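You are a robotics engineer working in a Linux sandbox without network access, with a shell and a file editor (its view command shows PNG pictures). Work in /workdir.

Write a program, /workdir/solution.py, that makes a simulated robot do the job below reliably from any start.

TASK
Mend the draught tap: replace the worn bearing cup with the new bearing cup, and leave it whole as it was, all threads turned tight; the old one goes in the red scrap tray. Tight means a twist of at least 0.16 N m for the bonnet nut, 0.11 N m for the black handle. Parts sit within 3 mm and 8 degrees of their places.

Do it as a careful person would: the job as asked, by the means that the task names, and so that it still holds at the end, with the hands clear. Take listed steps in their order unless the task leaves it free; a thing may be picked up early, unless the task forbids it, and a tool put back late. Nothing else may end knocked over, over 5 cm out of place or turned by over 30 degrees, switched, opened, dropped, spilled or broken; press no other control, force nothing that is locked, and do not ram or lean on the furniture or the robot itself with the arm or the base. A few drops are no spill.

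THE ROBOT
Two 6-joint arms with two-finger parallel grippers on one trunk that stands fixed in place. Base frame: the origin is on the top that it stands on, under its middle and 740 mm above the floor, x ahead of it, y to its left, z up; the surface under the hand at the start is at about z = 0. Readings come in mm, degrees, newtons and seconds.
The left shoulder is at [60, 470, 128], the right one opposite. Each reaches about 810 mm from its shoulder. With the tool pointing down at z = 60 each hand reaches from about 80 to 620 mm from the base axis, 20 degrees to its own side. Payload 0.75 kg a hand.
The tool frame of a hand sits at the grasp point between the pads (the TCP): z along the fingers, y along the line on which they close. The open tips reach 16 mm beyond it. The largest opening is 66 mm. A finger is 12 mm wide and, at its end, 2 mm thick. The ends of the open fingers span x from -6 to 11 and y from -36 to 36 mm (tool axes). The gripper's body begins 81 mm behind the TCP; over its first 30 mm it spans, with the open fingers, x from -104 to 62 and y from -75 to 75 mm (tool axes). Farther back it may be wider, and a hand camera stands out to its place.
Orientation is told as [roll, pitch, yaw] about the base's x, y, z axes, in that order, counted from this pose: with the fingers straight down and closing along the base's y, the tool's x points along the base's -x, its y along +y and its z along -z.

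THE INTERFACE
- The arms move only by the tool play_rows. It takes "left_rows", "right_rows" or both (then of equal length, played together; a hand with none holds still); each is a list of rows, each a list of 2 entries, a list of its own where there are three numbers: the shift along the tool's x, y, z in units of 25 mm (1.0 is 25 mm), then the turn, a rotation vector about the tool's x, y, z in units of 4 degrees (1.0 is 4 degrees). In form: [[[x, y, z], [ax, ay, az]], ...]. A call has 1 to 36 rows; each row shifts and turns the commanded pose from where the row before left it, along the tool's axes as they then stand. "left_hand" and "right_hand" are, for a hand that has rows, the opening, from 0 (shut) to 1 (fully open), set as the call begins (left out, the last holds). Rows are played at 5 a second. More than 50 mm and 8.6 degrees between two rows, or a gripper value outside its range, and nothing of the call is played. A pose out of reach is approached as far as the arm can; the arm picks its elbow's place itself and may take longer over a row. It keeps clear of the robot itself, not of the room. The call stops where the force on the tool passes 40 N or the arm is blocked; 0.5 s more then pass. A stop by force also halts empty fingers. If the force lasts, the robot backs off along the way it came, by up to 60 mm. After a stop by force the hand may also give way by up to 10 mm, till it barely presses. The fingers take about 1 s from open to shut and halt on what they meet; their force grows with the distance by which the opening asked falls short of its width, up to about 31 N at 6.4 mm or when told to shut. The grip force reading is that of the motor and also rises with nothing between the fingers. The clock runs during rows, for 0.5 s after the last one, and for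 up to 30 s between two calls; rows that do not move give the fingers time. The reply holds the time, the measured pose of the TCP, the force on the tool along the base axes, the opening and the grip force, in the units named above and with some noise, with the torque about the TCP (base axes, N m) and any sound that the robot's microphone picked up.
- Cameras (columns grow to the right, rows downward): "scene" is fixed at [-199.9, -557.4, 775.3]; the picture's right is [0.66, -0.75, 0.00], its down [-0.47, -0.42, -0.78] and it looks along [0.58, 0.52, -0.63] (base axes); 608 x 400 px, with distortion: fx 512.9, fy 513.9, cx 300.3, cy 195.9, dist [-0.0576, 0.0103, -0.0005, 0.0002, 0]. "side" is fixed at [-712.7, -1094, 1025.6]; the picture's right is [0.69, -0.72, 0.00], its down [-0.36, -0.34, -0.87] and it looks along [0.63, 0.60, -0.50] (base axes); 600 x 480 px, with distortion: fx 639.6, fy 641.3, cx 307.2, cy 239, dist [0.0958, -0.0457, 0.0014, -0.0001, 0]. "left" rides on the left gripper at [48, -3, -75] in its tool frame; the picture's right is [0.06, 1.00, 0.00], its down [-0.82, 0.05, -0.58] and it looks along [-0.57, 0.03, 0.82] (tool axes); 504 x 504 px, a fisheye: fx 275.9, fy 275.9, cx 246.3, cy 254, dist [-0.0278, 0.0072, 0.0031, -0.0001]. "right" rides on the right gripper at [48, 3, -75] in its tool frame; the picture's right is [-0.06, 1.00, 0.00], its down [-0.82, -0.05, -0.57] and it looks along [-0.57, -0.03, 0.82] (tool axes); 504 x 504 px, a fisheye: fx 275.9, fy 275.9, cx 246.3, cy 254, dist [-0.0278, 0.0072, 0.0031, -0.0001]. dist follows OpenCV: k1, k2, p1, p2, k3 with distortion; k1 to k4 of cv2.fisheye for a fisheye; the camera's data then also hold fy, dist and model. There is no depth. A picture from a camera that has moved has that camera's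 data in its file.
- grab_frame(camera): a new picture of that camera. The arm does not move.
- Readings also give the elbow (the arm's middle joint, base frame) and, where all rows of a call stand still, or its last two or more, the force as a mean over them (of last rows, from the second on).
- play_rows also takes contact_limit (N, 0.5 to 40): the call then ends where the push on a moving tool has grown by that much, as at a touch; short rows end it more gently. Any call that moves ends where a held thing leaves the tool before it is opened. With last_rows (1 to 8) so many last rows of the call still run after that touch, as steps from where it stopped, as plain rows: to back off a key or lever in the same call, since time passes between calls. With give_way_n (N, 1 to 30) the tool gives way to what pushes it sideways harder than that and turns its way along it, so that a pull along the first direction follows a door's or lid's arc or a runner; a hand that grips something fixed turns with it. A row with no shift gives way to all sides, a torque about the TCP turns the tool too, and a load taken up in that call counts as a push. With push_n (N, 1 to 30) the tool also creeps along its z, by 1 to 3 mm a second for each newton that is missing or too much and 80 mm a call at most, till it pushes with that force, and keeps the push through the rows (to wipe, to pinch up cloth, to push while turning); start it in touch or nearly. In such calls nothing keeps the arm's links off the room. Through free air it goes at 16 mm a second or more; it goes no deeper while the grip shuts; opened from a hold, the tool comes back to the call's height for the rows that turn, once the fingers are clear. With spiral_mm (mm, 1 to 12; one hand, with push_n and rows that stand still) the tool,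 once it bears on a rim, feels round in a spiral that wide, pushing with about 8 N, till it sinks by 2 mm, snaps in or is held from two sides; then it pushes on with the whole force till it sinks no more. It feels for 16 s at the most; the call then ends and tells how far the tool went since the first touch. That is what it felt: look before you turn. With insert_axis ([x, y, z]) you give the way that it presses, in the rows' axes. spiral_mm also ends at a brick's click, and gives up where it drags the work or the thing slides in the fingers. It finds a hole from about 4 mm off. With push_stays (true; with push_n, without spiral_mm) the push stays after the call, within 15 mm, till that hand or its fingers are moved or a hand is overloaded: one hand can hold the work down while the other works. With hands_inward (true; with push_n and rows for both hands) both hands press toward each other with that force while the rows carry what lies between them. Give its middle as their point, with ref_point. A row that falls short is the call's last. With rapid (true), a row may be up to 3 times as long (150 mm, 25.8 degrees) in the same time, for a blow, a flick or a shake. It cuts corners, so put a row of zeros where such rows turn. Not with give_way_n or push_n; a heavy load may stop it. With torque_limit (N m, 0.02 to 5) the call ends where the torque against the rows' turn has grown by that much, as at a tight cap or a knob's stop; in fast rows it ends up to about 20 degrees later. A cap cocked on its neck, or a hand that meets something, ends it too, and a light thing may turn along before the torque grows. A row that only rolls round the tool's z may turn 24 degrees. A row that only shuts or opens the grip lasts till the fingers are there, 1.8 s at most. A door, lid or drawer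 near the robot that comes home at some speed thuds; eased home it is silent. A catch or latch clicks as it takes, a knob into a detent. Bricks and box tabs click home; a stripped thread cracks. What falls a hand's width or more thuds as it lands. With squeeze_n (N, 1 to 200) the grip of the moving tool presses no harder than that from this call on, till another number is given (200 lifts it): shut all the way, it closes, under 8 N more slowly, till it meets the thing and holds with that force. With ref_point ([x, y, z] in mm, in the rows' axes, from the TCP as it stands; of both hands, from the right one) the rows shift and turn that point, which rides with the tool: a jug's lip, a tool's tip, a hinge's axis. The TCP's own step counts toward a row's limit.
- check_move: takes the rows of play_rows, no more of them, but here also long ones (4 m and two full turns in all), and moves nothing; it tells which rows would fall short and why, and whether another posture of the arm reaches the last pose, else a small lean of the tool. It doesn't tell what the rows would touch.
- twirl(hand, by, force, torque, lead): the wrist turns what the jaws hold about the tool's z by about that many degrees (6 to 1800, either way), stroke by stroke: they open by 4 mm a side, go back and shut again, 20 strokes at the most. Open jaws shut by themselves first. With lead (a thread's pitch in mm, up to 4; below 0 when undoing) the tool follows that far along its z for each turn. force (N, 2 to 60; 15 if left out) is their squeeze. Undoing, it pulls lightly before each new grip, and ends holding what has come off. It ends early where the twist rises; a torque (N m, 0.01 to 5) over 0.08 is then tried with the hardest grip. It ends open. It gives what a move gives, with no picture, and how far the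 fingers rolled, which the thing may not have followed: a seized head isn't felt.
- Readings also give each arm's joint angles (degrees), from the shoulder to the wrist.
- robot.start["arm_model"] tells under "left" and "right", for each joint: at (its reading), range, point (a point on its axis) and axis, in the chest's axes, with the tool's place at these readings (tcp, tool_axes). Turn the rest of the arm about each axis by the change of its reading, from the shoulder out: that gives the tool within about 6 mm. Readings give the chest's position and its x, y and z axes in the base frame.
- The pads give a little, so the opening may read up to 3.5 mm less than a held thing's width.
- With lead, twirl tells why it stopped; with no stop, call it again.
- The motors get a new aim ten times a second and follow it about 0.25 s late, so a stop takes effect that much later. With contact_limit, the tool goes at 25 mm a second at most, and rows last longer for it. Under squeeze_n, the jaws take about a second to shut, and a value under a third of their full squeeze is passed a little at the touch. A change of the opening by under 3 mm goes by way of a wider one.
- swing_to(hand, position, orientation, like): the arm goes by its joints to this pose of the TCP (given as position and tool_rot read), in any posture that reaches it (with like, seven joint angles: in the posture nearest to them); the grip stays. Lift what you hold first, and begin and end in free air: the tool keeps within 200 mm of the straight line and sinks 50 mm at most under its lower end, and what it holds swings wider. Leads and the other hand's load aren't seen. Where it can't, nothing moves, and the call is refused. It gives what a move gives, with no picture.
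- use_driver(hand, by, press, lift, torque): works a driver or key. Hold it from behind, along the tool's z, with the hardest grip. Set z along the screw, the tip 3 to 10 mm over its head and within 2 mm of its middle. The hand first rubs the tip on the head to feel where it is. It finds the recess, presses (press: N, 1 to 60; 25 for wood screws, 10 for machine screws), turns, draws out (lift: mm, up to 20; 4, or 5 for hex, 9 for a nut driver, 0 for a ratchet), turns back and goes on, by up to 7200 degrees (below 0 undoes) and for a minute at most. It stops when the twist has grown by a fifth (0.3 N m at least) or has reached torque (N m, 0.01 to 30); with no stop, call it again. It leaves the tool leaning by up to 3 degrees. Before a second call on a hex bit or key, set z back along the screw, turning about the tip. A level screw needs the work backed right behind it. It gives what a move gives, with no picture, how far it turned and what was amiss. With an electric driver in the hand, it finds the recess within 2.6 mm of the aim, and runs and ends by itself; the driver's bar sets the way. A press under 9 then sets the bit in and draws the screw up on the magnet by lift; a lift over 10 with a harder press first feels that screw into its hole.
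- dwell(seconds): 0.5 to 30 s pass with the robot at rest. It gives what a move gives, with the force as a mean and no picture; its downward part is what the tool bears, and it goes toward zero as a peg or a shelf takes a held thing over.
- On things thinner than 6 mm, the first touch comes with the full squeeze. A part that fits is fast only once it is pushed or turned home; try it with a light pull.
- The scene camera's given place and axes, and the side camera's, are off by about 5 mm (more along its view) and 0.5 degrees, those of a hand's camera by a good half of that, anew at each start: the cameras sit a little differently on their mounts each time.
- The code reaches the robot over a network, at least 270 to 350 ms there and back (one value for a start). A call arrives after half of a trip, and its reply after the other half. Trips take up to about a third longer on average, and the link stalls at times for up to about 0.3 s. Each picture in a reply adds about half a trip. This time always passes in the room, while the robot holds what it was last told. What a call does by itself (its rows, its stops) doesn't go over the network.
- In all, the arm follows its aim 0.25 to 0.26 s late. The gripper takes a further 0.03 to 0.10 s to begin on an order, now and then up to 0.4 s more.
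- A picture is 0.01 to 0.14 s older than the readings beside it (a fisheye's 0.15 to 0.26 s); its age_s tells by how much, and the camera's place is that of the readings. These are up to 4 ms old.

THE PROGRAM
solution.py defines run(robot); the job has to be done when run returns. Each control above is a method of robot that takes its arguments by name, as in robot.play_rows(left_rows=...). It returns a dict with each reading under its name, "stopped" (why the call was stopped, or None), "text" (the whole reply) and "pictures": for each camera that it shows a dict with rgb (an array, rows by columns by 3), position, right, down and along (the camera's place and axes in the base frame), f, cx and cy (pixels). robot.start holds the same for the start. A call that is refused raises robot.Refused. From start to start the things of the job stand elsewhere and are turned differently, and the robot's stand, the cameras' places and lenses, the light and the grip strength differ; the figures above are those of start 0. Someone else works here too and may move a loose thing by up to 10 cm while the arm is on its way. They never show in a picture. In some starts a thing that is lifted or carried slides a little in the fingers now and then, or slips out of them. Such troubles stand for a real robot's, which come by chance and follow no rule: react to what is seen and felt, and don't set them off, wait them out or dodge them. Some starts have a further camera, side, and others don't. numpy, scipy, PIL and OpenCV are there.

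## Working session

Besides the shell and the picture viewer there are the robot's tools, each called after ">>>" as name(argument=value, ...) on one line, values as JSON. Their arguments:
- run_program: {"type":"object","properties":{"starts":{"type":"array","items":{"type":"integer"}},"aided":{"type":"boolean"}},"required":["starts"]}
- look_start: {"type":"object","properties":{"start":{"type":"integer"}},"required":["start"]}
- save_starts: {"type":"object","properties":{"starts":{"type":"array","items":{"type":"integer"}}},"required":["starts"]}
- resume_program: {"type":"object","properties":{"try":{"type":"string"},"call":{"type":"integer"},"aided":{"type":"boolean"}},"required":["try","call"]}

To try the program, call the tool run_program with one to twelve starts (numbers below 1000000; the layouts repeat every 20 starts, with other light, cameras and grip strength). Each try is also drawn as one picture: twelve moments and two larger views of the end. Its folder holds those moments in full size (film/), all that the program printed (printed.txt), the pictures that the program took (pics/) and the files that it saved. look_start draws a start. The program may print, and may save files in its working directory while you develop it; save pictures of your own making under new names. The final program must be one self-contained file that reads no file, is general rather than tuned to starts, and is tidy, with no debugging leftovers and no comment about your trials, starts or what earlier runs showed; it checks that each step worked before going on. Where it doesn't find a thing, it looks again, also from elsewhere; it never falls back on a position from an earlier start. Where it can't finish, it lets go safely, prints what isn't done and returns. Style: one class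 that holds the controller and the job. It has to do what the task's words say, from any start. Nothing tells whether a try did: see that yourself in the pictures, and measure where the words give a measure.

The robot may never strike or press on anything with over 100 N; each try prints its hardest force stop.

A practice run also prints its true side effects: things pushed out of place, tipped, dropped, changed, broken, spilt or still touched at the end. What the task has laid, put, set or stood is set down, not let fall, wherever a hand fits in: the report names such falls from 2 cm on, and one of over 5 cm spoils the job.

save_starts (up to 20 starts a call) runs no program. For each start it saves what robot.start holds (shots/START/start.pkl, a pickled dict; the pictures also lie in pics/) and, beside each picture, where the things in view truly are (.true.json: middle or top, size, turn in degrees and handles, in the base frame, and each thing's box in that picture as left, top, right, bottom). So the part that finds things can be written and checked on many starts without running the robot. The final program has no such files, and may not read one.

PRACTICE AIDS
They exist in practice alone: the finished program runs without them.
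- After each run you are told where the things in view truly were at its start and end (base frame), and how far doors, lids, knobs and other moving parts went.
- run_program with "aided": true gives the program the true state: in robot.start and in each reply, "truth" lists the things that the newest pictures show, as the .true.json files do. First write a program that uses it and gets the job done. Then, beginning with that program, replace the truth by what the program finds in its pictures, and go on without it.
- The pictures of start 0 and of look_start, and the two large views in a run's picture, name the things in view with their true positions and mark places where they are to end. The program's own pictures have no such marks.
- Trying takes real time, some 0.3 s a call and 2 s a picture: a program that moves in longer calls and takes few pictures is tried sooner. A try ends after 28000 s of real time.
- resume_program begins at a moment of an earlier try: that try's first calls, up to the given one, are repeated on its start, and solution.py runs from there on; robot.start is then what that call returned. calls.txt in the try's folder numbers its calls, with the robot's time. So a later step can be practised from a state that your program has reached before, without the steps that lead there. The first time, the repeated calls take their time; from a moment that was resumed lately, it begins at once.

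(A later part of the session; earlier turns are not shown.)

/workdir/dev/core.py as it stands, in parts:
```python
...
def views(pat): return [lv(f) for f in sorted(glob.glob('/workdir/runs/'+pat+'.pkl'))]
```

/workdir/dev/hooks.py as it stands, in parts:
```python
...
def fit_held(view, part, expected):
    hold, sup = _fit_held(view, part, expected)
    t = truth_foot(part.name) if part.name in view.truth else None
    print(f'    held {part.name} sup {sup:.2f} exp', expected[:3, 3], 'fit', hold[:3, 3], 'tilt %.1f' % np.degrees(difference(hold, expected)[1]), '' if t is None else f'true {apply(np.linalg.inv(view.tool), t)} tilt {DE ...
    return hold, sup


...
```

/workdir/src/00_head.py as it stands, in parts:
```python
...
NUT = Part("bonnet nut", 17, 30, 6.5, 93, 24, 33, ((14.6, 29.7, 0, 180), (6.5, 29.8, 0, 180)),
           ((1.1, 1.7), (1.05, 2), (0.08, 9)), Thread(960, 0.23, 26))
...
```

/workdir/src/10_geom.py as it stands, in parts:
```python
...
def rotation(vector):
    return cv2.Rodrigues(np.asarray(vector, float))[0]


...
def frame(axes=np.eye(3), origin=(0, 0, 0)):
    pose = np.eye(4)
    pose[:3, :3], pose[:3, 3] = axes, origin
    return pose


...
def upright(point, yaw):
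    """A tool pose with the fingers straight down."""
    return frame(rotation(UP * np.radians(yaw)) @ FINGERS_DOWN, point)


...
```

```bash
cd /workdir && cat > dev/lg.sh <<'EOF'
#!/bin/bash
# lg.sh dir [from] : condensed log
sed -n "/${2:-.}/,\$p" /workdir/runs/$1/printed.txt | grep -v '^  ! .*} stops so far[^a-z]*the hardest at [0-9]* N *$' | sed 's/  */ /g; s/\[ /[/g; s/-12 //g; s/\] \[0\./ ./g' | cut -c1-${3:-260}
EOF
chmod +x dev/lg.sh; dev/lg.sh 022_start1 | grep -v 'stroke\|close_in\|pick_up\|take_off\|put_aside' | head -135
```

```text
orient [0 t=0] left
orient [7 t=12] right
study [15 t=37] left
(46, 1.2) (50, 1.8) (52, 1.4) (46, 0.2) (41, 1.1) (40, 0.2) strip [27 t=60] black handle
 grip black handle open 20.6 force 32.6 hold [-0.8 0. 48.3] crept [0.4 0.2 0.4]
 held black handle sup 0.82 exp [-0.8 0. 48.3] fit [-0.2 0.3 50. ] tilt 0.3 true [-0.3 0.3 48.8] tilt 1
 set_down [59 t=149] left [-135. 145. 0.] -60
 lower n=4 [-135.5 144.9 57. ] miss [0.4 0.3 -0.1 -0.1 0.6 -0.8] droop [-1.5 -1.2 0.5] drag [-2.5 2.3 -4.7] lean 0.2
 feel n=6 True [-134.7 144. 7.8] -> [-134.7 143.5 -0.9] F [0.7, 2.8, 4.7]
 find black handle near [-134.7 143.5 -0. ] -> [-135.9 144.1 -0.1] true [-135. 143. 0.]
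strip [72 t=170] brass collar
 lower n=4 [0. -2. 142.5] miss [-0.2 -0.1 -0.1 0.6 0.1 0.6] droop [-1.4 0. 0.6] drag [0.3 1.4 -1. ] lean 0.0
 grip brass collar open 19.3 force 33.5 hold [0.4 0. 16.8] crept [1.7 1.5 -1.1]
 held brass collar sup 0.96 exp [0.4 0. 16.8] fit [2.7 0.1 15.1] tilt 0.8 true [2.1 0.3 16.2] tilt 1
 set_down [82 t=196] left [-85. 90. 0.] 150
 lower n=4 [-87.2 91.3 22.2] miss [0.1 0.1 -0.1 0.1 -0.5 0.1] droop [-1.4 -1.3 0.9] drag [-1.4 3.8 -4.8] lean 0.4
 feel n=6 True [-85.1 90.5 6.9] -> [-85.2 89.5 1.3] F [0.1, 0.0, 10.8]
 find brass collar near [-85.2 89.5 0. ] -> [-85.4 89.4 0.3] true [-86. 89. 0.]
strip [95 t=217] bonnet nut
 lower n=5 [0. 0. 117.] miss [0.2 0.1 -0.3 -0.8 0.8 -2.7] droop [0.5 -0.9 3. ] drag [-1.4 1.3 -7. ] lean 0.0
 grip bonnet nut open 32.8 force 33.1 hold [0.9 0. 25.7] crept [-1.5 -0.1 -1. ]
 held bonnet nut sup 0.74 exp [0.9 0. 25.7] fit [1.5 0.4 18.3] tilt 0.4 true [0.7 -0.7 20.5] tilt 2
 set_down [123 t=292] left [120. 115. 0.] -45
 lower n=4 [120.7 113.9 25.3] miss [0.3 -0. -0. 0.2 -0.3 0.3] droop [0.4 0.3 3.2] drag [-3. 3.5 -8.1] lean 0.6
 feel n=5 True [119.8 115.2 6.7] -> [120. 115.1 1.9] F [-1.5, 0.8, 6.4]
 find bonnet nut near [120. 115.1 0. ] -> [121.5 113.6 0. ] true [120. 113. 0.]
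strip [135 t=311] friction washer
 lower n=5 [0. -2. 129.] miss [0.3 0.1 0.1 -0.3 0.5 -2.2] droop [-1.3 -0.9 3.4] drag [-2. 0.5 -6.3] lean 0.0
 grip friction washer open 20.6 force 33.1 hold [2.7 0. 18.2] crept [-0.4 -0. -1. ]
 held friction washer sup 0.92 exp [2.7 0. 18.2] fit [4.5 0.2 20. ] tilt 2.9 true [2.7 -0.7 19.2] tilt 1
 set_down [146 t=341] left [-200. 180. 0.] -45
 lower n=4 [-197.7 177.4 27.2] miss [-0. -0.2 0.1 1.9 0.5 0.7] droop [-3. -2.4 1.5] drag [-1.2 3.7 -4.6] lean 3.2
 feel n=6 True [-201.9 179.5 6.3] -> [-201.6 179.1 -0.3] F [-1.0, 2.9, 13.8]
 find friction washer near [-201.6 179.1 -0. ] -> [-201.8 178.3 -0. ] true [-201. 177. 0.]
scrap [159 t=360] worn bearing cup
 lower n=5 [0. -2. 121.5] miss [-0.1 0.3 0.1 -0.7 -0.5 -2.6] droop [-0.5 -0.4 3.2] drag [-1.6 1.3 -6.2] lean 0.0
 grip worn bearing cup open 16.7 force 33.5 hold [1.5 0. 28.1] crept [-0.8 -0. -1. ]
 held worn bearing cup sup 0.91 exp [1.5 0. 28.1] fit [1.7 0.2 29.1] tilt -1.4 true [1.4 -0.1 28.4] tilt 1
 set_down [170 t=391] left [-65. -80. 0.] -30
 lower n=4 [-63. -81.6 36. ] miss [0.1 -0.1 0.2 0.2 -0.8 -0.8] droop [0.3 -1.2 6.3] drag [0.4 4.2 -10.6] lean 1.6
 feel n=7 True [-65.2 -79.3 7.8] -> [-64.2 -80.7 -0.8] F [0.4, -2.6, 6.5]
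 find worn bearing cup near [-64.2 -80.7 -0. ] -> [-64.3 -82.1 -0.1] true [-64. -82. 0.]
study [185 t=420] right
(45, 4.2) (51, 1.3) (51, 2.6) (46, 0.4) (42, 0.6) (40, 0.1) find worn bearing cup near [-64.3 -82.1 -0.1] -> [-63.8 -82.8 -0.1] true [-64. -82. 0.]
 lower n=6 [-65.5 -81.8 26.4] miss [-0.1 0.1 -0. 0.6 -0.5 -1.4] droop [-1.3 -0.4 0.4] drag [0.9 -1.5 -4.3] lean 0.0
 find worn bearing cup near [-63.8 -82.8 -0.1] -> [-63.5 -82.5 -0.3] true [-64. -82. 0.]
 grip worn bearing cup open 16.6 force 33.0 hold [2.3 0. 26.7] crept [0.7 -0. -0.7]
 held worn bearing cup sup 1.00 exp [2.3 0. 26.7] fit [2.3 -0.2 27.5] tilt -0.6 true [2. -0.7 27.1] tilt 1
 held worn bearing cup sup 0.88 exp [2.3 -0.2 27.5] fit [2.5 -0.2 26.7] tilt -0.2 true [1.9 1. 26.3] tilt 2
 set_down [211 t=473] right [9. -287.2 4. ] 45
 lower n=4 [10.9 -285.1 37.7] miss [-0.2 0.1 -0.1 -0.6 1. -0.4] droop [0.4 -0.1 0.1] drag [-1.9 -3. -3.3] lean 0.8
 feel n=5 True [9.6 -288.1 11.4] -> [11.1 -286.5 5.3] F [2.4, 1.0, 5.6]
refit [223 t=492] new bearing cup
 fit lever [-0.1 -0.1 0.1] sup 0.62 [245.0, 20.0, 111.0] 0 -90.0
 fit lever [-0.5 1.1 -0.2] sup 0.76 [245.0, 20.0, 111.0] 0 -90.0
 fit lever [-0.2 0.3 -0. ] sup 0.67 [245.0, 20.0, 111.0] 0 -90.0
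 find new bearing cup near [113. -148. 0.] -> [113.7 -150.2 -0. ] true [112. -149. 0.]
 lower n=4 [113.1 -148.2 26.5] miss [-0.2 0.2 0. 0.1 -0.5 -1.5] droop [0.5 -0.8 1.9] drag [-1.4 -3.5 -4.9] lean 0.0
 find new bearing cup near [113.7 -150.2 -0. ] -> [113.7 -149.9 -0.3] true [112. -149. 0.]
 grip new bearing cup open 16.8 force 33.0 hold [2.1 0. 25.4] crept [-0.1 -0.7 -1.2]
 held new bearing cup sup 0.79 exp [2.1 0. 25.4] fit [2.3 -0.2 25.9] tilt -1.8 true [0.8 0.3 26.1] tilt 1
 held new bearing cup sup 0.79 exp [2.3 -0.2 25.9] fit [2.1 -0.4 26.5] tilt 0.6 true [1.9 -0.1 25.9] tilt 2
 set_down [245 t=542] right [-50. -80. 0.] -150
 lower n=4 [-52.1 -81.9 33.5] miss [0.5 -0.2 0.1 1.7 0.7 1.8] droop [-2.2 1.1 1.9] drag [-1.7 -1.4 -5.4] lean 1.4
 feel n=3 True [-51.8 -80.9 5.2] -> [-51.6 -79.1 3.7] F [-0.3, -0.1, 1.1]
 find new bearing cup near [-51.6 -79.1 0. ] -> [-51. -79.1 0. ] true [-51. -79. 0.]
 find new bearing cup near [-51. -79.1 0. ] -> [-50.9 -78.9 -0.1] true [-51. -79. 0.]
 lower n=4 [-52.6 -79.9 26.4] miss [-0.6 -0.2 0.2 0.3 -2.9 3.9] droop [1. -2.1 6.3] drag [0.4 4.3 -12.2] lean 0.0
 find new bearing cup near [-50.9 -78.9 -0.1] -> [-50.8 -78.7 0.1] true [-51. -79. 0.]
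 grip new bearing cup open 16.8 force 33.1 hold [1. 0. 20.1] crept [0.1 -0.5 -1.2]
 held new bearing cup sup 0.86 exp [1. 0. 20.1] fit [1.3 0.3 22.6] tilt -0.1 true [1.5 0.3 21.3] tilt 1
 thread_on [266 t=588] left [-0.2 0.3 0. ]
 held new bearing cup sup 0.70 exp [1.3 0.3 22.6] fit [1.5 0.2 21.8] tilt -0.1 true [2.1 -0.1 21. ] tilt 1
 lower n=7 [-0.5 -1.3 173.8] miss [-0.1 0.1 -0.2 -2.2 -0.5 -1.3] droop [-0.9 -1.1 4.2] drag [-2.3 0.2 -7.5] lean 0.4
 feel n=4 True [-0.3 -1. 102. ] -> [0. -0.1 99.7] F [0.6, 2.6, 7.0]
 ! [283 t=632.1] {'push_n': 6, 'spiral_mm': 4} the left tool went since the first touch: [0.1, 0.0, -3.3] stopped in row 2 (left hand): it sank and bears again, or is held from two sides; the commanded pose is now the measured one
 at [-0.5 -1.7 118.4] open 16.8 ff 33.3 F [-1.1, 1.1, -0.2] T [-0.04, -0.02, -0.01] {'name': 'new bearing cup', 'centre': [245.0, 19.0, 106.0], 'size': [18.0, 18.0, 17.0], 'yaw': -59.0, 'tilt': 1, 'foot_top_z': [97.0, 114.0]}
refit [285 t=636] friction washer
 fit lever [-0.7 -0.4 0. ] sup 0.50 [245.0, 20.0, 111.0] 0 -90.0
 fit lever [-0.9 0.6 -0.1] sup 0.64 [245.0, 20.0, 111.0] 0 -90.0
 fit lever [-0.6 -0.4 -0. ] sup 0.74 [245.0, 20.0, 111.0] 0 -90.0
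 find friction washer near [-201.8 178.3 -0. ] -> [-201.3 178. -0.2] true [-201. 177. 0.]
 lower n=5 [-199.9 176.6 16.8] miss [-0.2 -0.4 -0.3 0. 0.4 0.2] droop [-2.1 0.8 -0.3] drag [0.8 4.2 -4.2] lean 0.0
 find friction washer near [-201.3 178. -0.2] -> [-201.5 179.4 -0.2] true [-201. 177. 0.]
 grip friction washer open 20.7 force 32.8 hold [3.3 -0. 15.4] crept [2. 1.9 -1. ]
 held friction washer sup 0.88 exp [3.3 -0. 15.4] fit [3.7 0.3 15.4] tilt 2.0 true [1.6 -0.8 15.1] tilt 2
 thread_on [304 t=671] left [-0.7 -0.4 0. ]
 held friction washer sup 0.92 exp [3.7 0.3 15.4] fit [3.8 0.2 15.4] tilt 0.7 true [3.2 -0. 15.8] tilt 2
 lower n=7 [-0.9 -3.6 167.6] miss [-0.3 0.1 0.2 -1.2 -0.8 -0.3] droop [-0.1 -0.7 2. ] drag [-0.6 2.6 -7.2] lean 2.4
 feel n=5 True [0.2 1.1 117.9] -> [-0.1 1. 112.4] F [0.1, -1.6, 5.4]
refit [323 t=714] bonnet nut
 fit lever [-0. -0.5 -0.1] sup 0.52 [245.0, 20.0, 111.0] 0 -90.0
 fit lever [-0.6 0.6 -0.2] sup 0.71 [245.0, 20.0, 111.0] 0 -90.0
 fit lever [-0.4 -0.3 0. ] sup 0.74 [245.0, 20.0, 111.0] 0 -90.0
 find bonnet nut near [121.5 113.6 0. ] -> [121.5 113.3 -0.1] true [120. 113. 0.]
 lower n=5 [121.5 113.3 23.9] miss [0.1 0.5 -0.1 -0.7 0.4 0.3] droop [2. -0.2 2.5] drag [-5. 2.6 -8.6] lean 0.0
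 find bonnet nut near [121.5 113.3 -0.1] -> [120.9 113.9 0.9] true [120. 113. 0.]
 grip bonnet nut open 33.1 force 32.8 hold [-1.2 0. 19.1] crept [-2.1 1.8 -3.3]
 held bonnet nut sup 0.74 exp [-1.2 0. 19.1] fit [-0.3 0.3 18.5] tilt 1.1 true [-1.1 -1. 19.9] tilt 0
 thread_on [342 t=749] left [-0.4 -0.3 0. ]
 held bonnet nut sup 0.86 exp [-0.3 0.3 18.5] fit [-0.4 0.3 18.2] tilt -0.7 true [-0.6 0.2 19.7] tilt 1
 lower n=5 [-0.7 0.1 144.2] miss [-0. -0.3 0. 1.7 1. -0.4] droop [0.5 -0.8 1. ] drag [-1.3 1.5 -5.7] lean 0.1
 feel n=6 True [-0.1 -0.5 103.8] -> [0.1 0.5 98.8] F [-1.0, 3.4, 8.5]
 ! [359 t=784.6] {} stopped in row 16 (left hand): the held thing left the tool; the commanded pose is now the measured one
 at [-28.6 -6.4 114.3] open 0.0 ff 25.4 F [-0.5, 0.2, 0.1] T [-0.07, 0.01, 0.05] {'name': 'bonnet nut', 'centre': [245.0, 20.0, 113.0], 'size': [34.0, 34.0, 31.0], 'yaw': -43.0, 'tilt': 0, 'foot_top_z': [98.0, 129.0]}
Trying again: the bonnet nut left the fingers.
recover [359 t=785] bonnet nut
 lower n=4 [0. 0. 117.] miss [0.1 -0. 0.1 -0.4 0.9 -1.4] droop [-0.1 -1.3 2.9] drag [-4.3 1.4 -6.6] lean 0.0
refit [370 t=807] bonnet nut
 lower n=7 [0. 0. 117.] miss [-0.4 0. -0.2 0.9 -1.1 0.9] droop [0.2 -0.2 1.7] drag [-3.7 0.7 -6.5] lean 0.0
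 grip bonnet nut open 32.8 force 32.8 hold [-1.1 0. 21.9] crept [0.7 -0.2 -1.2]
 tighten [380 t=832] left 0
[0.11 .08 .07 .08 .10 .15] [-4 0.09 .12 .07 .08 .12 .09 .09 .08 .10 .09 .11 .08 .10 .11 .12 .11 .07 .09 .10 .09 .10 .09 .12 .11 .07 .11 .07 .06 .08 .14 .12 .10 .12 .12 .06 .09 .07 .11 .09 .14 .08 .11 .08 .09 .10 .05 .07 .13 .09 .12 .11 .10 .04 .07 .09 .04 .05 
 fit lever [-0.3 -0.6 -0. ] sup 0.64 [245.0, 20.0, 111.0] 0 -90.0
 fit lever [-0.8 0.7 -0.2] sup 0.71 [245.0, 20.0, 111.0] 0 -90.0
 fit lever [-0.3 -0.2 0. ] sup 0.60 [245.0, 20.0, 111.0] 0 -90.0
 find brass collar near [-85.4 89.4 0.3] -> [-85.2 89.4 0.2] true [-86. 89. 0.]
 lower n=6 [-86.9 90.4 18.7] miss [0.1 -0.2 0.1 1.2 2.2 0.4] droop [-1.3 -1.6 1.7] drag [-1.8 4.6 -7.1] lean 0.0
 find brass collar near [-85.2 89.4 0.2] -> [-85.5 89.6 0.4] true [-86. 89. 0.]
 grip brass collar open 19.2 force 32.9 hold [1.7 -0. 17.2] crept [0.6 1. -1. ]
 held brass collar sup 0.96 exp [1.7 -0. 17.2] fit [1.7 0.1 16.8] tilt 0.6 true [1.6 0.3 17.7] tilt 0
 thread_on [512 t=1069] left [-0.3 -0.2 0. ]
 held brass collar sup 0.77 exp [1.7 0.1 16.8] fit [1.7 0.2 16.7] tilt -0.2 true [1.3 0.7 18. ] tilt 1
 lower n=7 [-0.4 -1.8 168.7] miss [-0.5 -0.2 -0.1 -0.1 -2.4 -1.8] droop [0.1 0.6 2.2] drag [-2.5 -1. -0.9] lean 0.5
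 ! [524 t=1120.9] {'push_n': 6, 'spiral_mm': 4} the left tool went since the first touch: [3.3, 1.6, -0.2]
 feel n=3 True [2.3 0.5 125.5] -> [2.3 -0. 125.5] F [-8.7, 8.0, 11.4]
refit [529 t=1128] black handle
 fit lever [0. 0.1 0. ] sup 0.64 [245.0, 20.0, 111.0] 0 -90.0
 fit lever [-0.5 1.1 0. ] sup 0.64 [245.0, 20.0, 111.0] 0 -90.0
 fit lever [0.3 1. -0. ] sup 0.76 [245.0, 20.0, 111.0] 0 -90.0
 find black handle near [-135.9 144.1 -0.1] -> [-135.5 144.1 -0.1] true [-135. 143. 0.]
 lower n=5 [-135.5 144.1 49.9] miss [0.4 -0. 0.1 -0.5 0.4 -1.6] droop [-14.9 -2.4 12.6] drag [0.6 4.2 -3.8] lean 0.0
 find black handle near [-135.5 144.1 -0.1] -> [-135.5 144.1 -1. ] true [-135. 143. 0.]
 grip black handle open 20.8 force 33.3 hold [0.1 0. 50.4] crept [0.1 1. -1.5]
 held black handle sup 0.83 exp [0.1 0. 50.4] fit [-0.1 0.2 50.9] tilt -0.2 true [-1.5 0.3 50. ] tilt 1
```

```bash
cd /workdir && dev/lg.sh 022_start11 '^scrap' 330 | grep -v 'stroke\|close_in\|pick_up\|take_off\|put_aside\| find ' | head -120
```

```text
scrap [164 t=355] worn bearing cup
 lower n=5 [0. -2. 121.5] miss [-0. 0. -0. 2. 0.5 1.5] droop [-3. 0.8 6.3] drag [-2.6 1.1 -7.8] lean 0.0
 grip worn bearing cup open 16.5 force 33.0 hold [1.5 0. 24.7] crept [1.5 1. -0.2]
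 held worn bearing cup sup 0.95 exp [1.5 0. 24.7] fit [2.6 0.1 25. ] tilt -1.5 true [2.9 0.5 25. ] tilt 2
 set_down [175 t=383] left [-121.8 -60.5 4. ] -75
 lower n=4 [-120.9 -63.7 35.9] miss [0.3 -0.3 0.1 0.7 1.4 0.3] droop [-2.5 1.1 3.5] drag [0.8 0.8 -6.9] lean 1.6
 feel n=6 True [-122.6 -62. 10.6] -> [-121.8 -62.4 3.7] F [-1.6, 3.1, 3.5]
refit [188 t=402] new bearing cup
 fit lever [-0.2 0.6 0.1] sup 0.74 [345.0, 20.0, 111.0] 0 -89.0
 fit lever [-0.7 1. -0.1] sup 0.81 [345.0, 20.0, 111.0] 0 -89.0
 fit lever [-0.4 0.7 0.1] sup 0.62 [345.0, 20.0, 111.0] 0 -89.0
study [197 t=422] right
 lower n=5 [33.6 -177.1 26.5] miss [-0.3 0.4 -0.1 -0.9 1.2 -1.6] droop [0.3 -1. 2.4] drag [-2.7 -1.7 -5.8] lean 0.0
 grip new bearing cup open 17.1 force 33.1 hold [2.5 0. 27.5] crept [-0.1 0.2 -0.6]
 held new bearing cup sup 0.77 exp [2.5 0. 27.5] fit [2.2 -0.2 27.1] tilt -2.5 true [1.2 1.7 26.7] tilt 1
 held new bearing cup sup 0.98 exp [2.2 -0.2 27.1] fit [2.1 -0. 27.3] tilt -0.4 true [0.8 -0.8 28.9] tilt 2
 set_down [222 t=469] right [-165. 55. 0.] 75
 lower n=5 [-164.2 58.2 34.2] miss [-0.5 0.2 0.1 0.5 -1.2 -3.9] droop [-1.3 0.7 6.8] drag [-1.2 -1.1 -2.1] lean 2.5
 feel n=8 True [-165.4 56.4 10.9] -> [-165.2 58.4 1.9] F [0.7, 5.0, 6.5]
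 lower n=5 [-164.1 60.8 26.4] miss [0.3 -0.3 -0.1 0.6 -0.7 0.1] droop [-4.7 -0.2 2.5] drag [0.6 3.8 -6.8] lean 0.0
 grip new bearing cup open 16.9 force 33.0 hold [2.5 0. 24.6] crept [1. 0.4 -1.5]
 held new bearing cup sup 0.88 exp [2.5 0. 24.6] fit [1.9 0.1 25.5] tilt -2.2 true [1.7 -0.8 24.7] tilt 0
 thread_on [250 t=523] left [-0.4 0.7 0. ]
 held new bearing cup sup 0.74 exp [1.9 0.1 25.5] fit [1.8 0.1 26.2] tilt 0.5 true [1.3 0.3 25.6] tilt 2
 lower n=7 [-0.7 -1.8 178.1] miss [-0.6 -0.1 0.4 0.1 -1. -1.5] droop [-3.2 1.3 5.2] drag [2.3 1.1 -3.4] lean 1.8
 feel n=3 True [0.5 -0.3 100. ] -> [0.5 -0.2 99.9] F [-2.4, 3.3, 2.0]
 ! [266 t=566.6] {'push_n': 6, 'spiral_mm': 4} the left tool went since the first touch: [-0.1, -0.5, -5.5] stopped in row 2 (left hand): it sank and bears again, or is held from two sides; the commanded pose is now the measured one
 at [0.2 -3.1 120.5] open 17.1 ff 33.1 F [4.3, -6.1, 6.2] T [0.1, 0.12, 0.01] {'name': 'new bearing cup', 'centre': [345.0, 19.0, 104.0], 'size': [18.0, 18.0, 17.0], 'yaw': 172.0, 'tilt': 6, 'foot_top_z': [95.0, 114.0]}
refit [268 t=570] friction washer
 fit lever [-0.2 -0.1 0. ] sup 0.62 [345.0, 20.0, 111.0] 0 -90.0
 fit lever [-0.5 0.8 -0.2] sup 0.79 [345.0, 20.0, 111.0] 0 -90.0
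 fit lever [-0.4 0.2 0.1] sup 0.69 [345.0, 20.0, 111.0] 0 -90.0
 lower n=6 [137. 125.4 17. ] miss [0.1 0.6 -0.2 -1.3 -0.6 -2. ] droop [1.4 0.7 6.2] drag [-1.3 3.3 -10.1] lean 0.0
 lower n=6 [136.4 126.2 17.4] miss [-0.6 -0.1 0.1 -0.4 -1.8 0.7] droop [2.1 1.5 5.4] drag [-1.7 -0.3 -8.5] lean 0.0
 grip friction washer open 20.9 force 33.0 hold [1.3 -0. 16.3] crept [0.2 -0.5 0. ]
 held friction washer sup 0.90 exp [1.3 -0. 16.3] fit [2. 0.2 15.1] tilt 2.4 true [1.2 -0.6 17.2] tilt 2
 thread_on [295 t=625] left [-0.4 0.2 0. ]
 held friction washer sup 0.88 exp [2. 0.2 15.1] fit [2.2 0.1 14.9] tilt 0.6 true [2. 0. 15.8] tilt 3
 lower n=7 [-0.4 -1.4 167. ] miss [-0.5 -0.4 -0.3 0.1 -0.3 3.2] droop [-0.6 -0.6 4.7] drag [-1.9 1.3 1.1] lean 2.5
 feel n=5 True [-0.5 0.3 117.1] -> [-1.1 1.1 112.8] F [3.6, -2.7, 0.7]
refit [314 t=666] bonnet nut
 fit lever [-0.4 0.2 -0. ] sup 0.60 [345.0, 20.0, 111.0] 0 -90.0
 fit lever [-0.9 0.5 -0.2] sup 0.83 [345.0, 20.0, 111.0] 0 -90.0
 fit lever [-0.6 0.2 0.1] sup 0.50 [345.0, 20.0, 111.0] 0 -90.0
 lower n=4 [-194.9 132.9 23.8] miss [0.6 0.1 0.2 1. 0.6 -1.5] droop [-1.3 -1.5 3. ] drag [-0.8 4.5 -5.1] lean 0.0
 grip bonnet nut open 33.1 force 33.0 hold [0. 0. 24.5] crept [-0.2 0.3 -0.5]
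 held bonnet nut sup 0.69 exp [0. 0. 24.5] fit [0.9 -0. 24.1] tilt 1.0 true [-0.7 -0.3 24.6] tilt 0
 thread_on [332 t=697] left [-0.6 0.2 0. ]
 held bonnet nut sup 0.94 exp [0.9 -0. 24.1] fit [0.9 0.1 28.6] tilt 1.4 true [0.7 0.7 29.6] tilt 2
 lower n=7 [-0.7 0.6 154.7] miss [-0.4 -0.1 0.3 0.1 -1.4 -4.5] droop [-0.2 -0.6 5.4] drag [1.2 0.5 3.1] lean 2.7
 ! [344 t=739.8] {'push_n': 6, 'spiral_mm': 4} the left tool went since the first touch: [-2.2, 3.1, -4.6] stopped in row 2 (left hand): it sank and bears again, or is held from two sides; the commanded pose is now the measured one
 at [0.1 1.2 129.2] open 33.1 ff 32.9 F [2.5, -5.2, 5.4] T [0.23, 0.09, 0.04] {'name': 'bonnet nut', 'centre': [345.0, 20.0, 113.0], 'size': [34.0, 34.0, 31.0], 'yaw': -45.0, 'tilt': 0, 'foot_top_z': [98.0, 129.0]}
 feel n=3 True [0.2 0.3 100.6] -> [0.2 0.2 100.6] F [1.4, -2.0, 4.4]
 ! [348 t=746.2] {} stopped in row 13 (left hand): the held thing left the tool; the commanded pose is now the measured one
 at [-23. -0.4 129.7] open 0.1 ff 24.0 F [2.7, -5.3, 4.6] T [-0.01, 0.06, 0.08] {'name': 'bonnet nut', 'centre': [345.0, 20.0, 113.0], 'size': [34.0, 34.0, 31.0], 'yaw': -43.0, 'tilt': 0, 'foot_top_z': [98.0, 129.0]}
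Trying again: the bonnet nut left the fingers.
recover [348 t=746] bonnet nut
 lower n=4 [0. 0. 117.] miss [0.3 0.1 0.2 -0.9 -0.4 -0.7] droop [0.1 -1.9 4.2] drag [-0.5 1.8 -4.8] lean 0.0
refit [359 t=768] bonnet nut
 lower n=5 [0. 0. 117.] miss [0. 0.1 0. -0.8 0. -1. ] droop [-0.4 -0.9 0.1] drag [-2.1 1. -5.9] lean 0.0
 grip bonnet nut open 33.1 force 32.9 hold [0.3 0. 21.8] crept [-1. -0.3 -3.2]
 tighten [367 t=784] left 0
[0.06 .06 .05 .03 .03 .07 .05 .06 .08 .08 .08 .10 .10 .09 .10 .14] [-4 0.09 .10 .05 .08 .11 .05 .10 .11 .11 .12 .05 .06 .11 .09 .12 .12 .06 .09 .10 .09 .09 .12 .13 .10 .10 .09 .10 .10 .05 .14 .11 .10 .11 .09 .09 .08 .10 .10 .12 .08 .10 .10 .10 .08 .08 .06 .12 .09 .08 .09 .12 .10 .09 .14 .10 .06 .09 .09 .08 .09 .12 .11 .08 .09 .0
 fit lever [-0.2 -0.3 0. ] sup 0.64 [345.0, 20.0, 111.0] 0 -90.0
 fit lever [-0.5 0.4 -0.1] sup 0.79 [345.0, 20.0, 111.0] 0 -90.0
 fit lever [-0.5 0. -0. ] sup 0.50 [345.0, 20.0, 111.0] 0 -90.0
 lower n=5 [-138.8 180.7 18.4] miss [0.2 0.2 -0.2 0.1 -0.3 0.8] droop [-1.3 -0.9 -4.5] drag [-3.3 3.6 -4.4] lean 0.0
 grip brass collar open 19.2 force 33.4 hold [1.3 0. 16.9] crept [-1.1 0.7 -0.8]
 held brass collar sup 0.94 exp [1.3 0. 16.9] fit [1.3 0. 16.6] tilt -1.6 true [-0. -0.2 16.5] tilt 0
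 thread_on [508 t=1026] left [-0.5 0. 0. ]
 held brass collar sup 0.89 exp [1.3 0. 16.6] fit [1.3 0.1 16.6] tilt 0.1 true [1.3 0. 16.9] tilt 2
 lower n=7 [-0.6 -1.8 168.6] miss [-0. -0. -0. 0.6 -1.1 -6.1] droop [0.2 -0.1 2.5] drag [-0.7 -0.9 -2.2] lean 1.7
 ! [520 t=1062.0] {'push_n': 6, 'spiral_mm': 4} the left tool went since the first touch: [-0.8, 1.0, -25.3] stopped in row 2 (left hand): it sank and bears again, or is held from two sides; the commanded pose is now the measured one
 at [-0.2 -2.8 141.6] open 19.2 ff 32.6 F [3.6, -5.7, 4.2] T [0.08, 0.09, -0.03] {'name': 'brass collar', 'centre': [345.0, 18.0, 131.0], 'size': [20.0, 20.0, 12.0], 'yaw': -90.0, 'tilt': 1, 'foot_top_z': [124.0, 137.0]}
 feel n=3 True [0.1 -1.2 125. ] -> [0.1 -1.2 124.9] F [-0.3, 0.9, 0.6]
refit [525 t=1068] black handle
 fit lever [-0.6 -1.7 0. ] sup 0.60 [345.0, 19.0, 111.0] 1 -90.0
 fit lever [-0.7 -1.1 -0.1] sup 0.67 [345.0, 19.0, 111.0] 1 -90.0
 fit lever [-0.4 -1.5 0.1] sup 0.67 [345.0, 19.0, 111.0] 1 -90.0
 lower n=5 [-124. 113. 50.] miss [0.3 0.1 0. 0.2 0.8 -0.8] droop [-0.4 0.3 -0.4] drag [0.3 2.8 -5.2] lean 0.0
 grip black handle open 20.8 force 32.8 hold [1.1 0. 50.5] crept [0.9 1. -0.7]
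 held black handle sup 0.86 exp [1.1 0. 50.5] fit [1.2 -0. 50.6] tilt -0.2 true [0.5 -0.4 49.7] tilt 0
 thread_on [544 t=1103] left [-0.6 -1.5 0. ]
 held black handle sup 0.88 exp [1.2 -0. 50.6] fit [1.1 -0.1 50.6] tilt -0.1 true [1.1 0.6 50.3] tilt 1
 lower n=7 [-1.4 -1.6 202.6] miss [-0.2 -0.3 0.1 1. -2. 1.6] droop [-0.3 -0.6 1.1] drag [0. 1.8 -3.4] lean 1.5
 ! [556 t=1148.2] {'push_n': 6, 'spiral_mm': 4} the left tool went since the first touch: [0.9, -1.9, -0.9]
 feel n=3 True [1.2 -4.9 141.4] -> [1.7 -5. 141.2] F [-7.1, 11.7, 8.5]
 ! [560 t=1156.7] {} stops so far: 1, the hardest at 56 N stopped in row 24 (left hand): the force on the tool passed its limit at 56 N (the readings are from after the stop); the commanded pose is now the measured one
 at [6.1 20.3 186.5] open 10.3 ff 33.0 F [0.5, 2.7, 1.9] T [-0.11, -0.03, -0.13] {'name': 'black handle', 'centre': [347.0, 17.0, 180.0], 'size': [26.0, 26.0, 75.0], 'yaw': -83.0, 'tilt': 2, 'foot_top_z': [142.0, 218.0]}
Trying again: the black handle left the fingers.
recover [560 t=1157] black handle
refit [574 t=1189] black handle
 grip black handle open 20.2 force 32.9 hold [-0.4 0. 50.6] crept [-0.1 -0.1 1.4]
 tighten [582 t=1210] left 0
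[0.05] ! [590 t=1227.7] {} stops so far: 1, the hardest at 56 N
[0.07] ! [591 t=1229.3] {} stops so far: 1, the hardest at 56 N
[0.05] ! [592 t=1230.9] {} stops so far: 1, the hardest at 56 N
[0.08] ! [593 t=1232.5] {} stops so far: 1, the hardest at 56 N
[0.09] ! [594 t=1234.2] {} stops so far: 1, the hardest at 56 N
[0.07] ! [595 t=1235.8] {} stops so far: 1, the hardest at 56 N
[0.06] ! [596 t=1237.4] {} stops so far: 1, the hardest at 56 N
[0.07] ! [597 t=1239.0] {} stops so far: 1, the hardest at 56 N
[0.09] ! [598 t=1240.7] {} stops so far: 1, the hardest at 56 N
[0.07] ! [599 t=1242.3] {} stops so far: 1, the hardest at 56 N
[0.08] ! [600 t=1243.9] {} stops so far: 1, the hardest at 56 N
[0.09] ! [601 t=1245.5] {} stops so far: 1, the hardest at 56 N
[0.07] ! [602 t=1247.2] {} stops so far: 1, the hardest at 56 N
[0.08] ! [603 t=1248.8] {} stops so far: 1, the hardest at 56 N
[0.08] ! [604 t=1250.4] {} stops so far: 1, the hardest at 56 N
[0.06] ! [605 t=1252.0] {} stops so far: 1, the hardest at 56 N
[0.06] ! [606 t=1253.6] {} stops so far: 1, the hardest at 56 N
[0.05] ! [607 t=1255.3] {} stops so far: 1, the hardest at 56 N
[0.09] ! [608 t=1256.9] {} stops so far: 1, the hardest at 56 N
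[0.10] ! [609 t=1258.5] {} stops so far: 1, the hardest at 56 N
[0.10] ! [610 t=1260.1] {} stops so far: 1, the hardest at 56 N
[0.04] ! [611 t=1261.8] {} stops so far: 1, the hardest at 56 N
[0.09] ! [612 t=1263.4] {} stops so far: 1, the hardest at 56 N
[0.05] ! [613 t=1265.0] {} stops so far: 1, the hardest at 56 N
[0.10] ! [614 t=1266.6] {} stops so far: 1, the hardest at 56 N
[0.11] ! [615 t=1268.2] {} stops so far: 1, the hardest at 56 N
```

```bash
cd /workdir/dev && cat > q14.py <<'EOF'
from core import *
v=views('022*1/v34*check_hold')[0]
print(v.name); hold,_=fit_held(v,NUT,v.d['hold']); print(np.round(hold,3))
aim=upright([245,20,117],-90)
axis,pivot=(aim@hold)[:3,2:].T
print(axis,pivot)
for a in (0,64,128):
    turn=rotation(axis*np.radians(a)); print((frame(turn,pivot-turn@pivot)@aim)[:3,3])
EOF
python3 q14.py; ls ../runs/022_start1/film ../runs/022_start1/pics | head -40; grep -n "left the tool" -B12 ../runs/022_start1/printed.txt | cut -c1-200 | head -5; sed -n 355,362p ../runs/022_start1/calls.txt
```

```text
022s1/v342_l_check_hold
[[-1.    0.   -0.01 -0.29]
 [-0.    1.    0.    0.31]
 [ 0.01  0.   -1.   18.48]
 [ 0.    0.    0.    1.  ]]
[ 0.   -0.01  1.  ] [245.31  19.71  98.53]
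[245.  20. 117.]
[244.75  19.45 116.99]
[245.14  18.98 116.99]
../runs/022_start1/film:
00_0s.png
01_43s.png
02_101s.png
03_150s.png
04_225s.png
05_317s.png
06_487s.png
07_680s.png
08_841s.png
09_984s.png
10_1217s.png
11_1366s.png

../runs/022_start1/pics:
000_left.json
000_left.png
000_right.json
000_right.png
000_scene.json
000_scene.png
000_side.json
000_side.png
004_left.json
004_left.png
006_left.json
006_left.png
009_left.json
009_left.png
013_right.json
013_right.png
016_right.json
016_right.png
018_right.json
018_right.png
022_left.json
022_left.png
025_left.json
025_left.png
027_left.json
122-    fit lever [-0.4 -0.3  0. ] sup 0.74 [245.0, 20.0, 111.0] 0 -90.0
123-  pick_up [331 t=724] bonnet nut
124-  close_in [331 t=724] bonnet nut [121.5 113.6   0. ] None
125-    find bonnet nut near [121.5 113.6   0. ] -> [121.5 113.3  -0.1] true [120. 113.   0.]
126-    lower n=5 [121.5 113.3  23.9] miss [ 0.1  0.5 -0.1 -0.7  0.4  0.3] droop [ 2.  -0.2  2.5] drag [-5.   2.6 -8.6] lean 0.0
355 777.4 s play_rows
356 778.5 s play_rows
357 779.5 s play_rows
358 780.6 s play_rows
359 784.6 s play_rows
360 785.9 s play_rows
361 787.0 s play_rows
362 793.3 s play_rows
```

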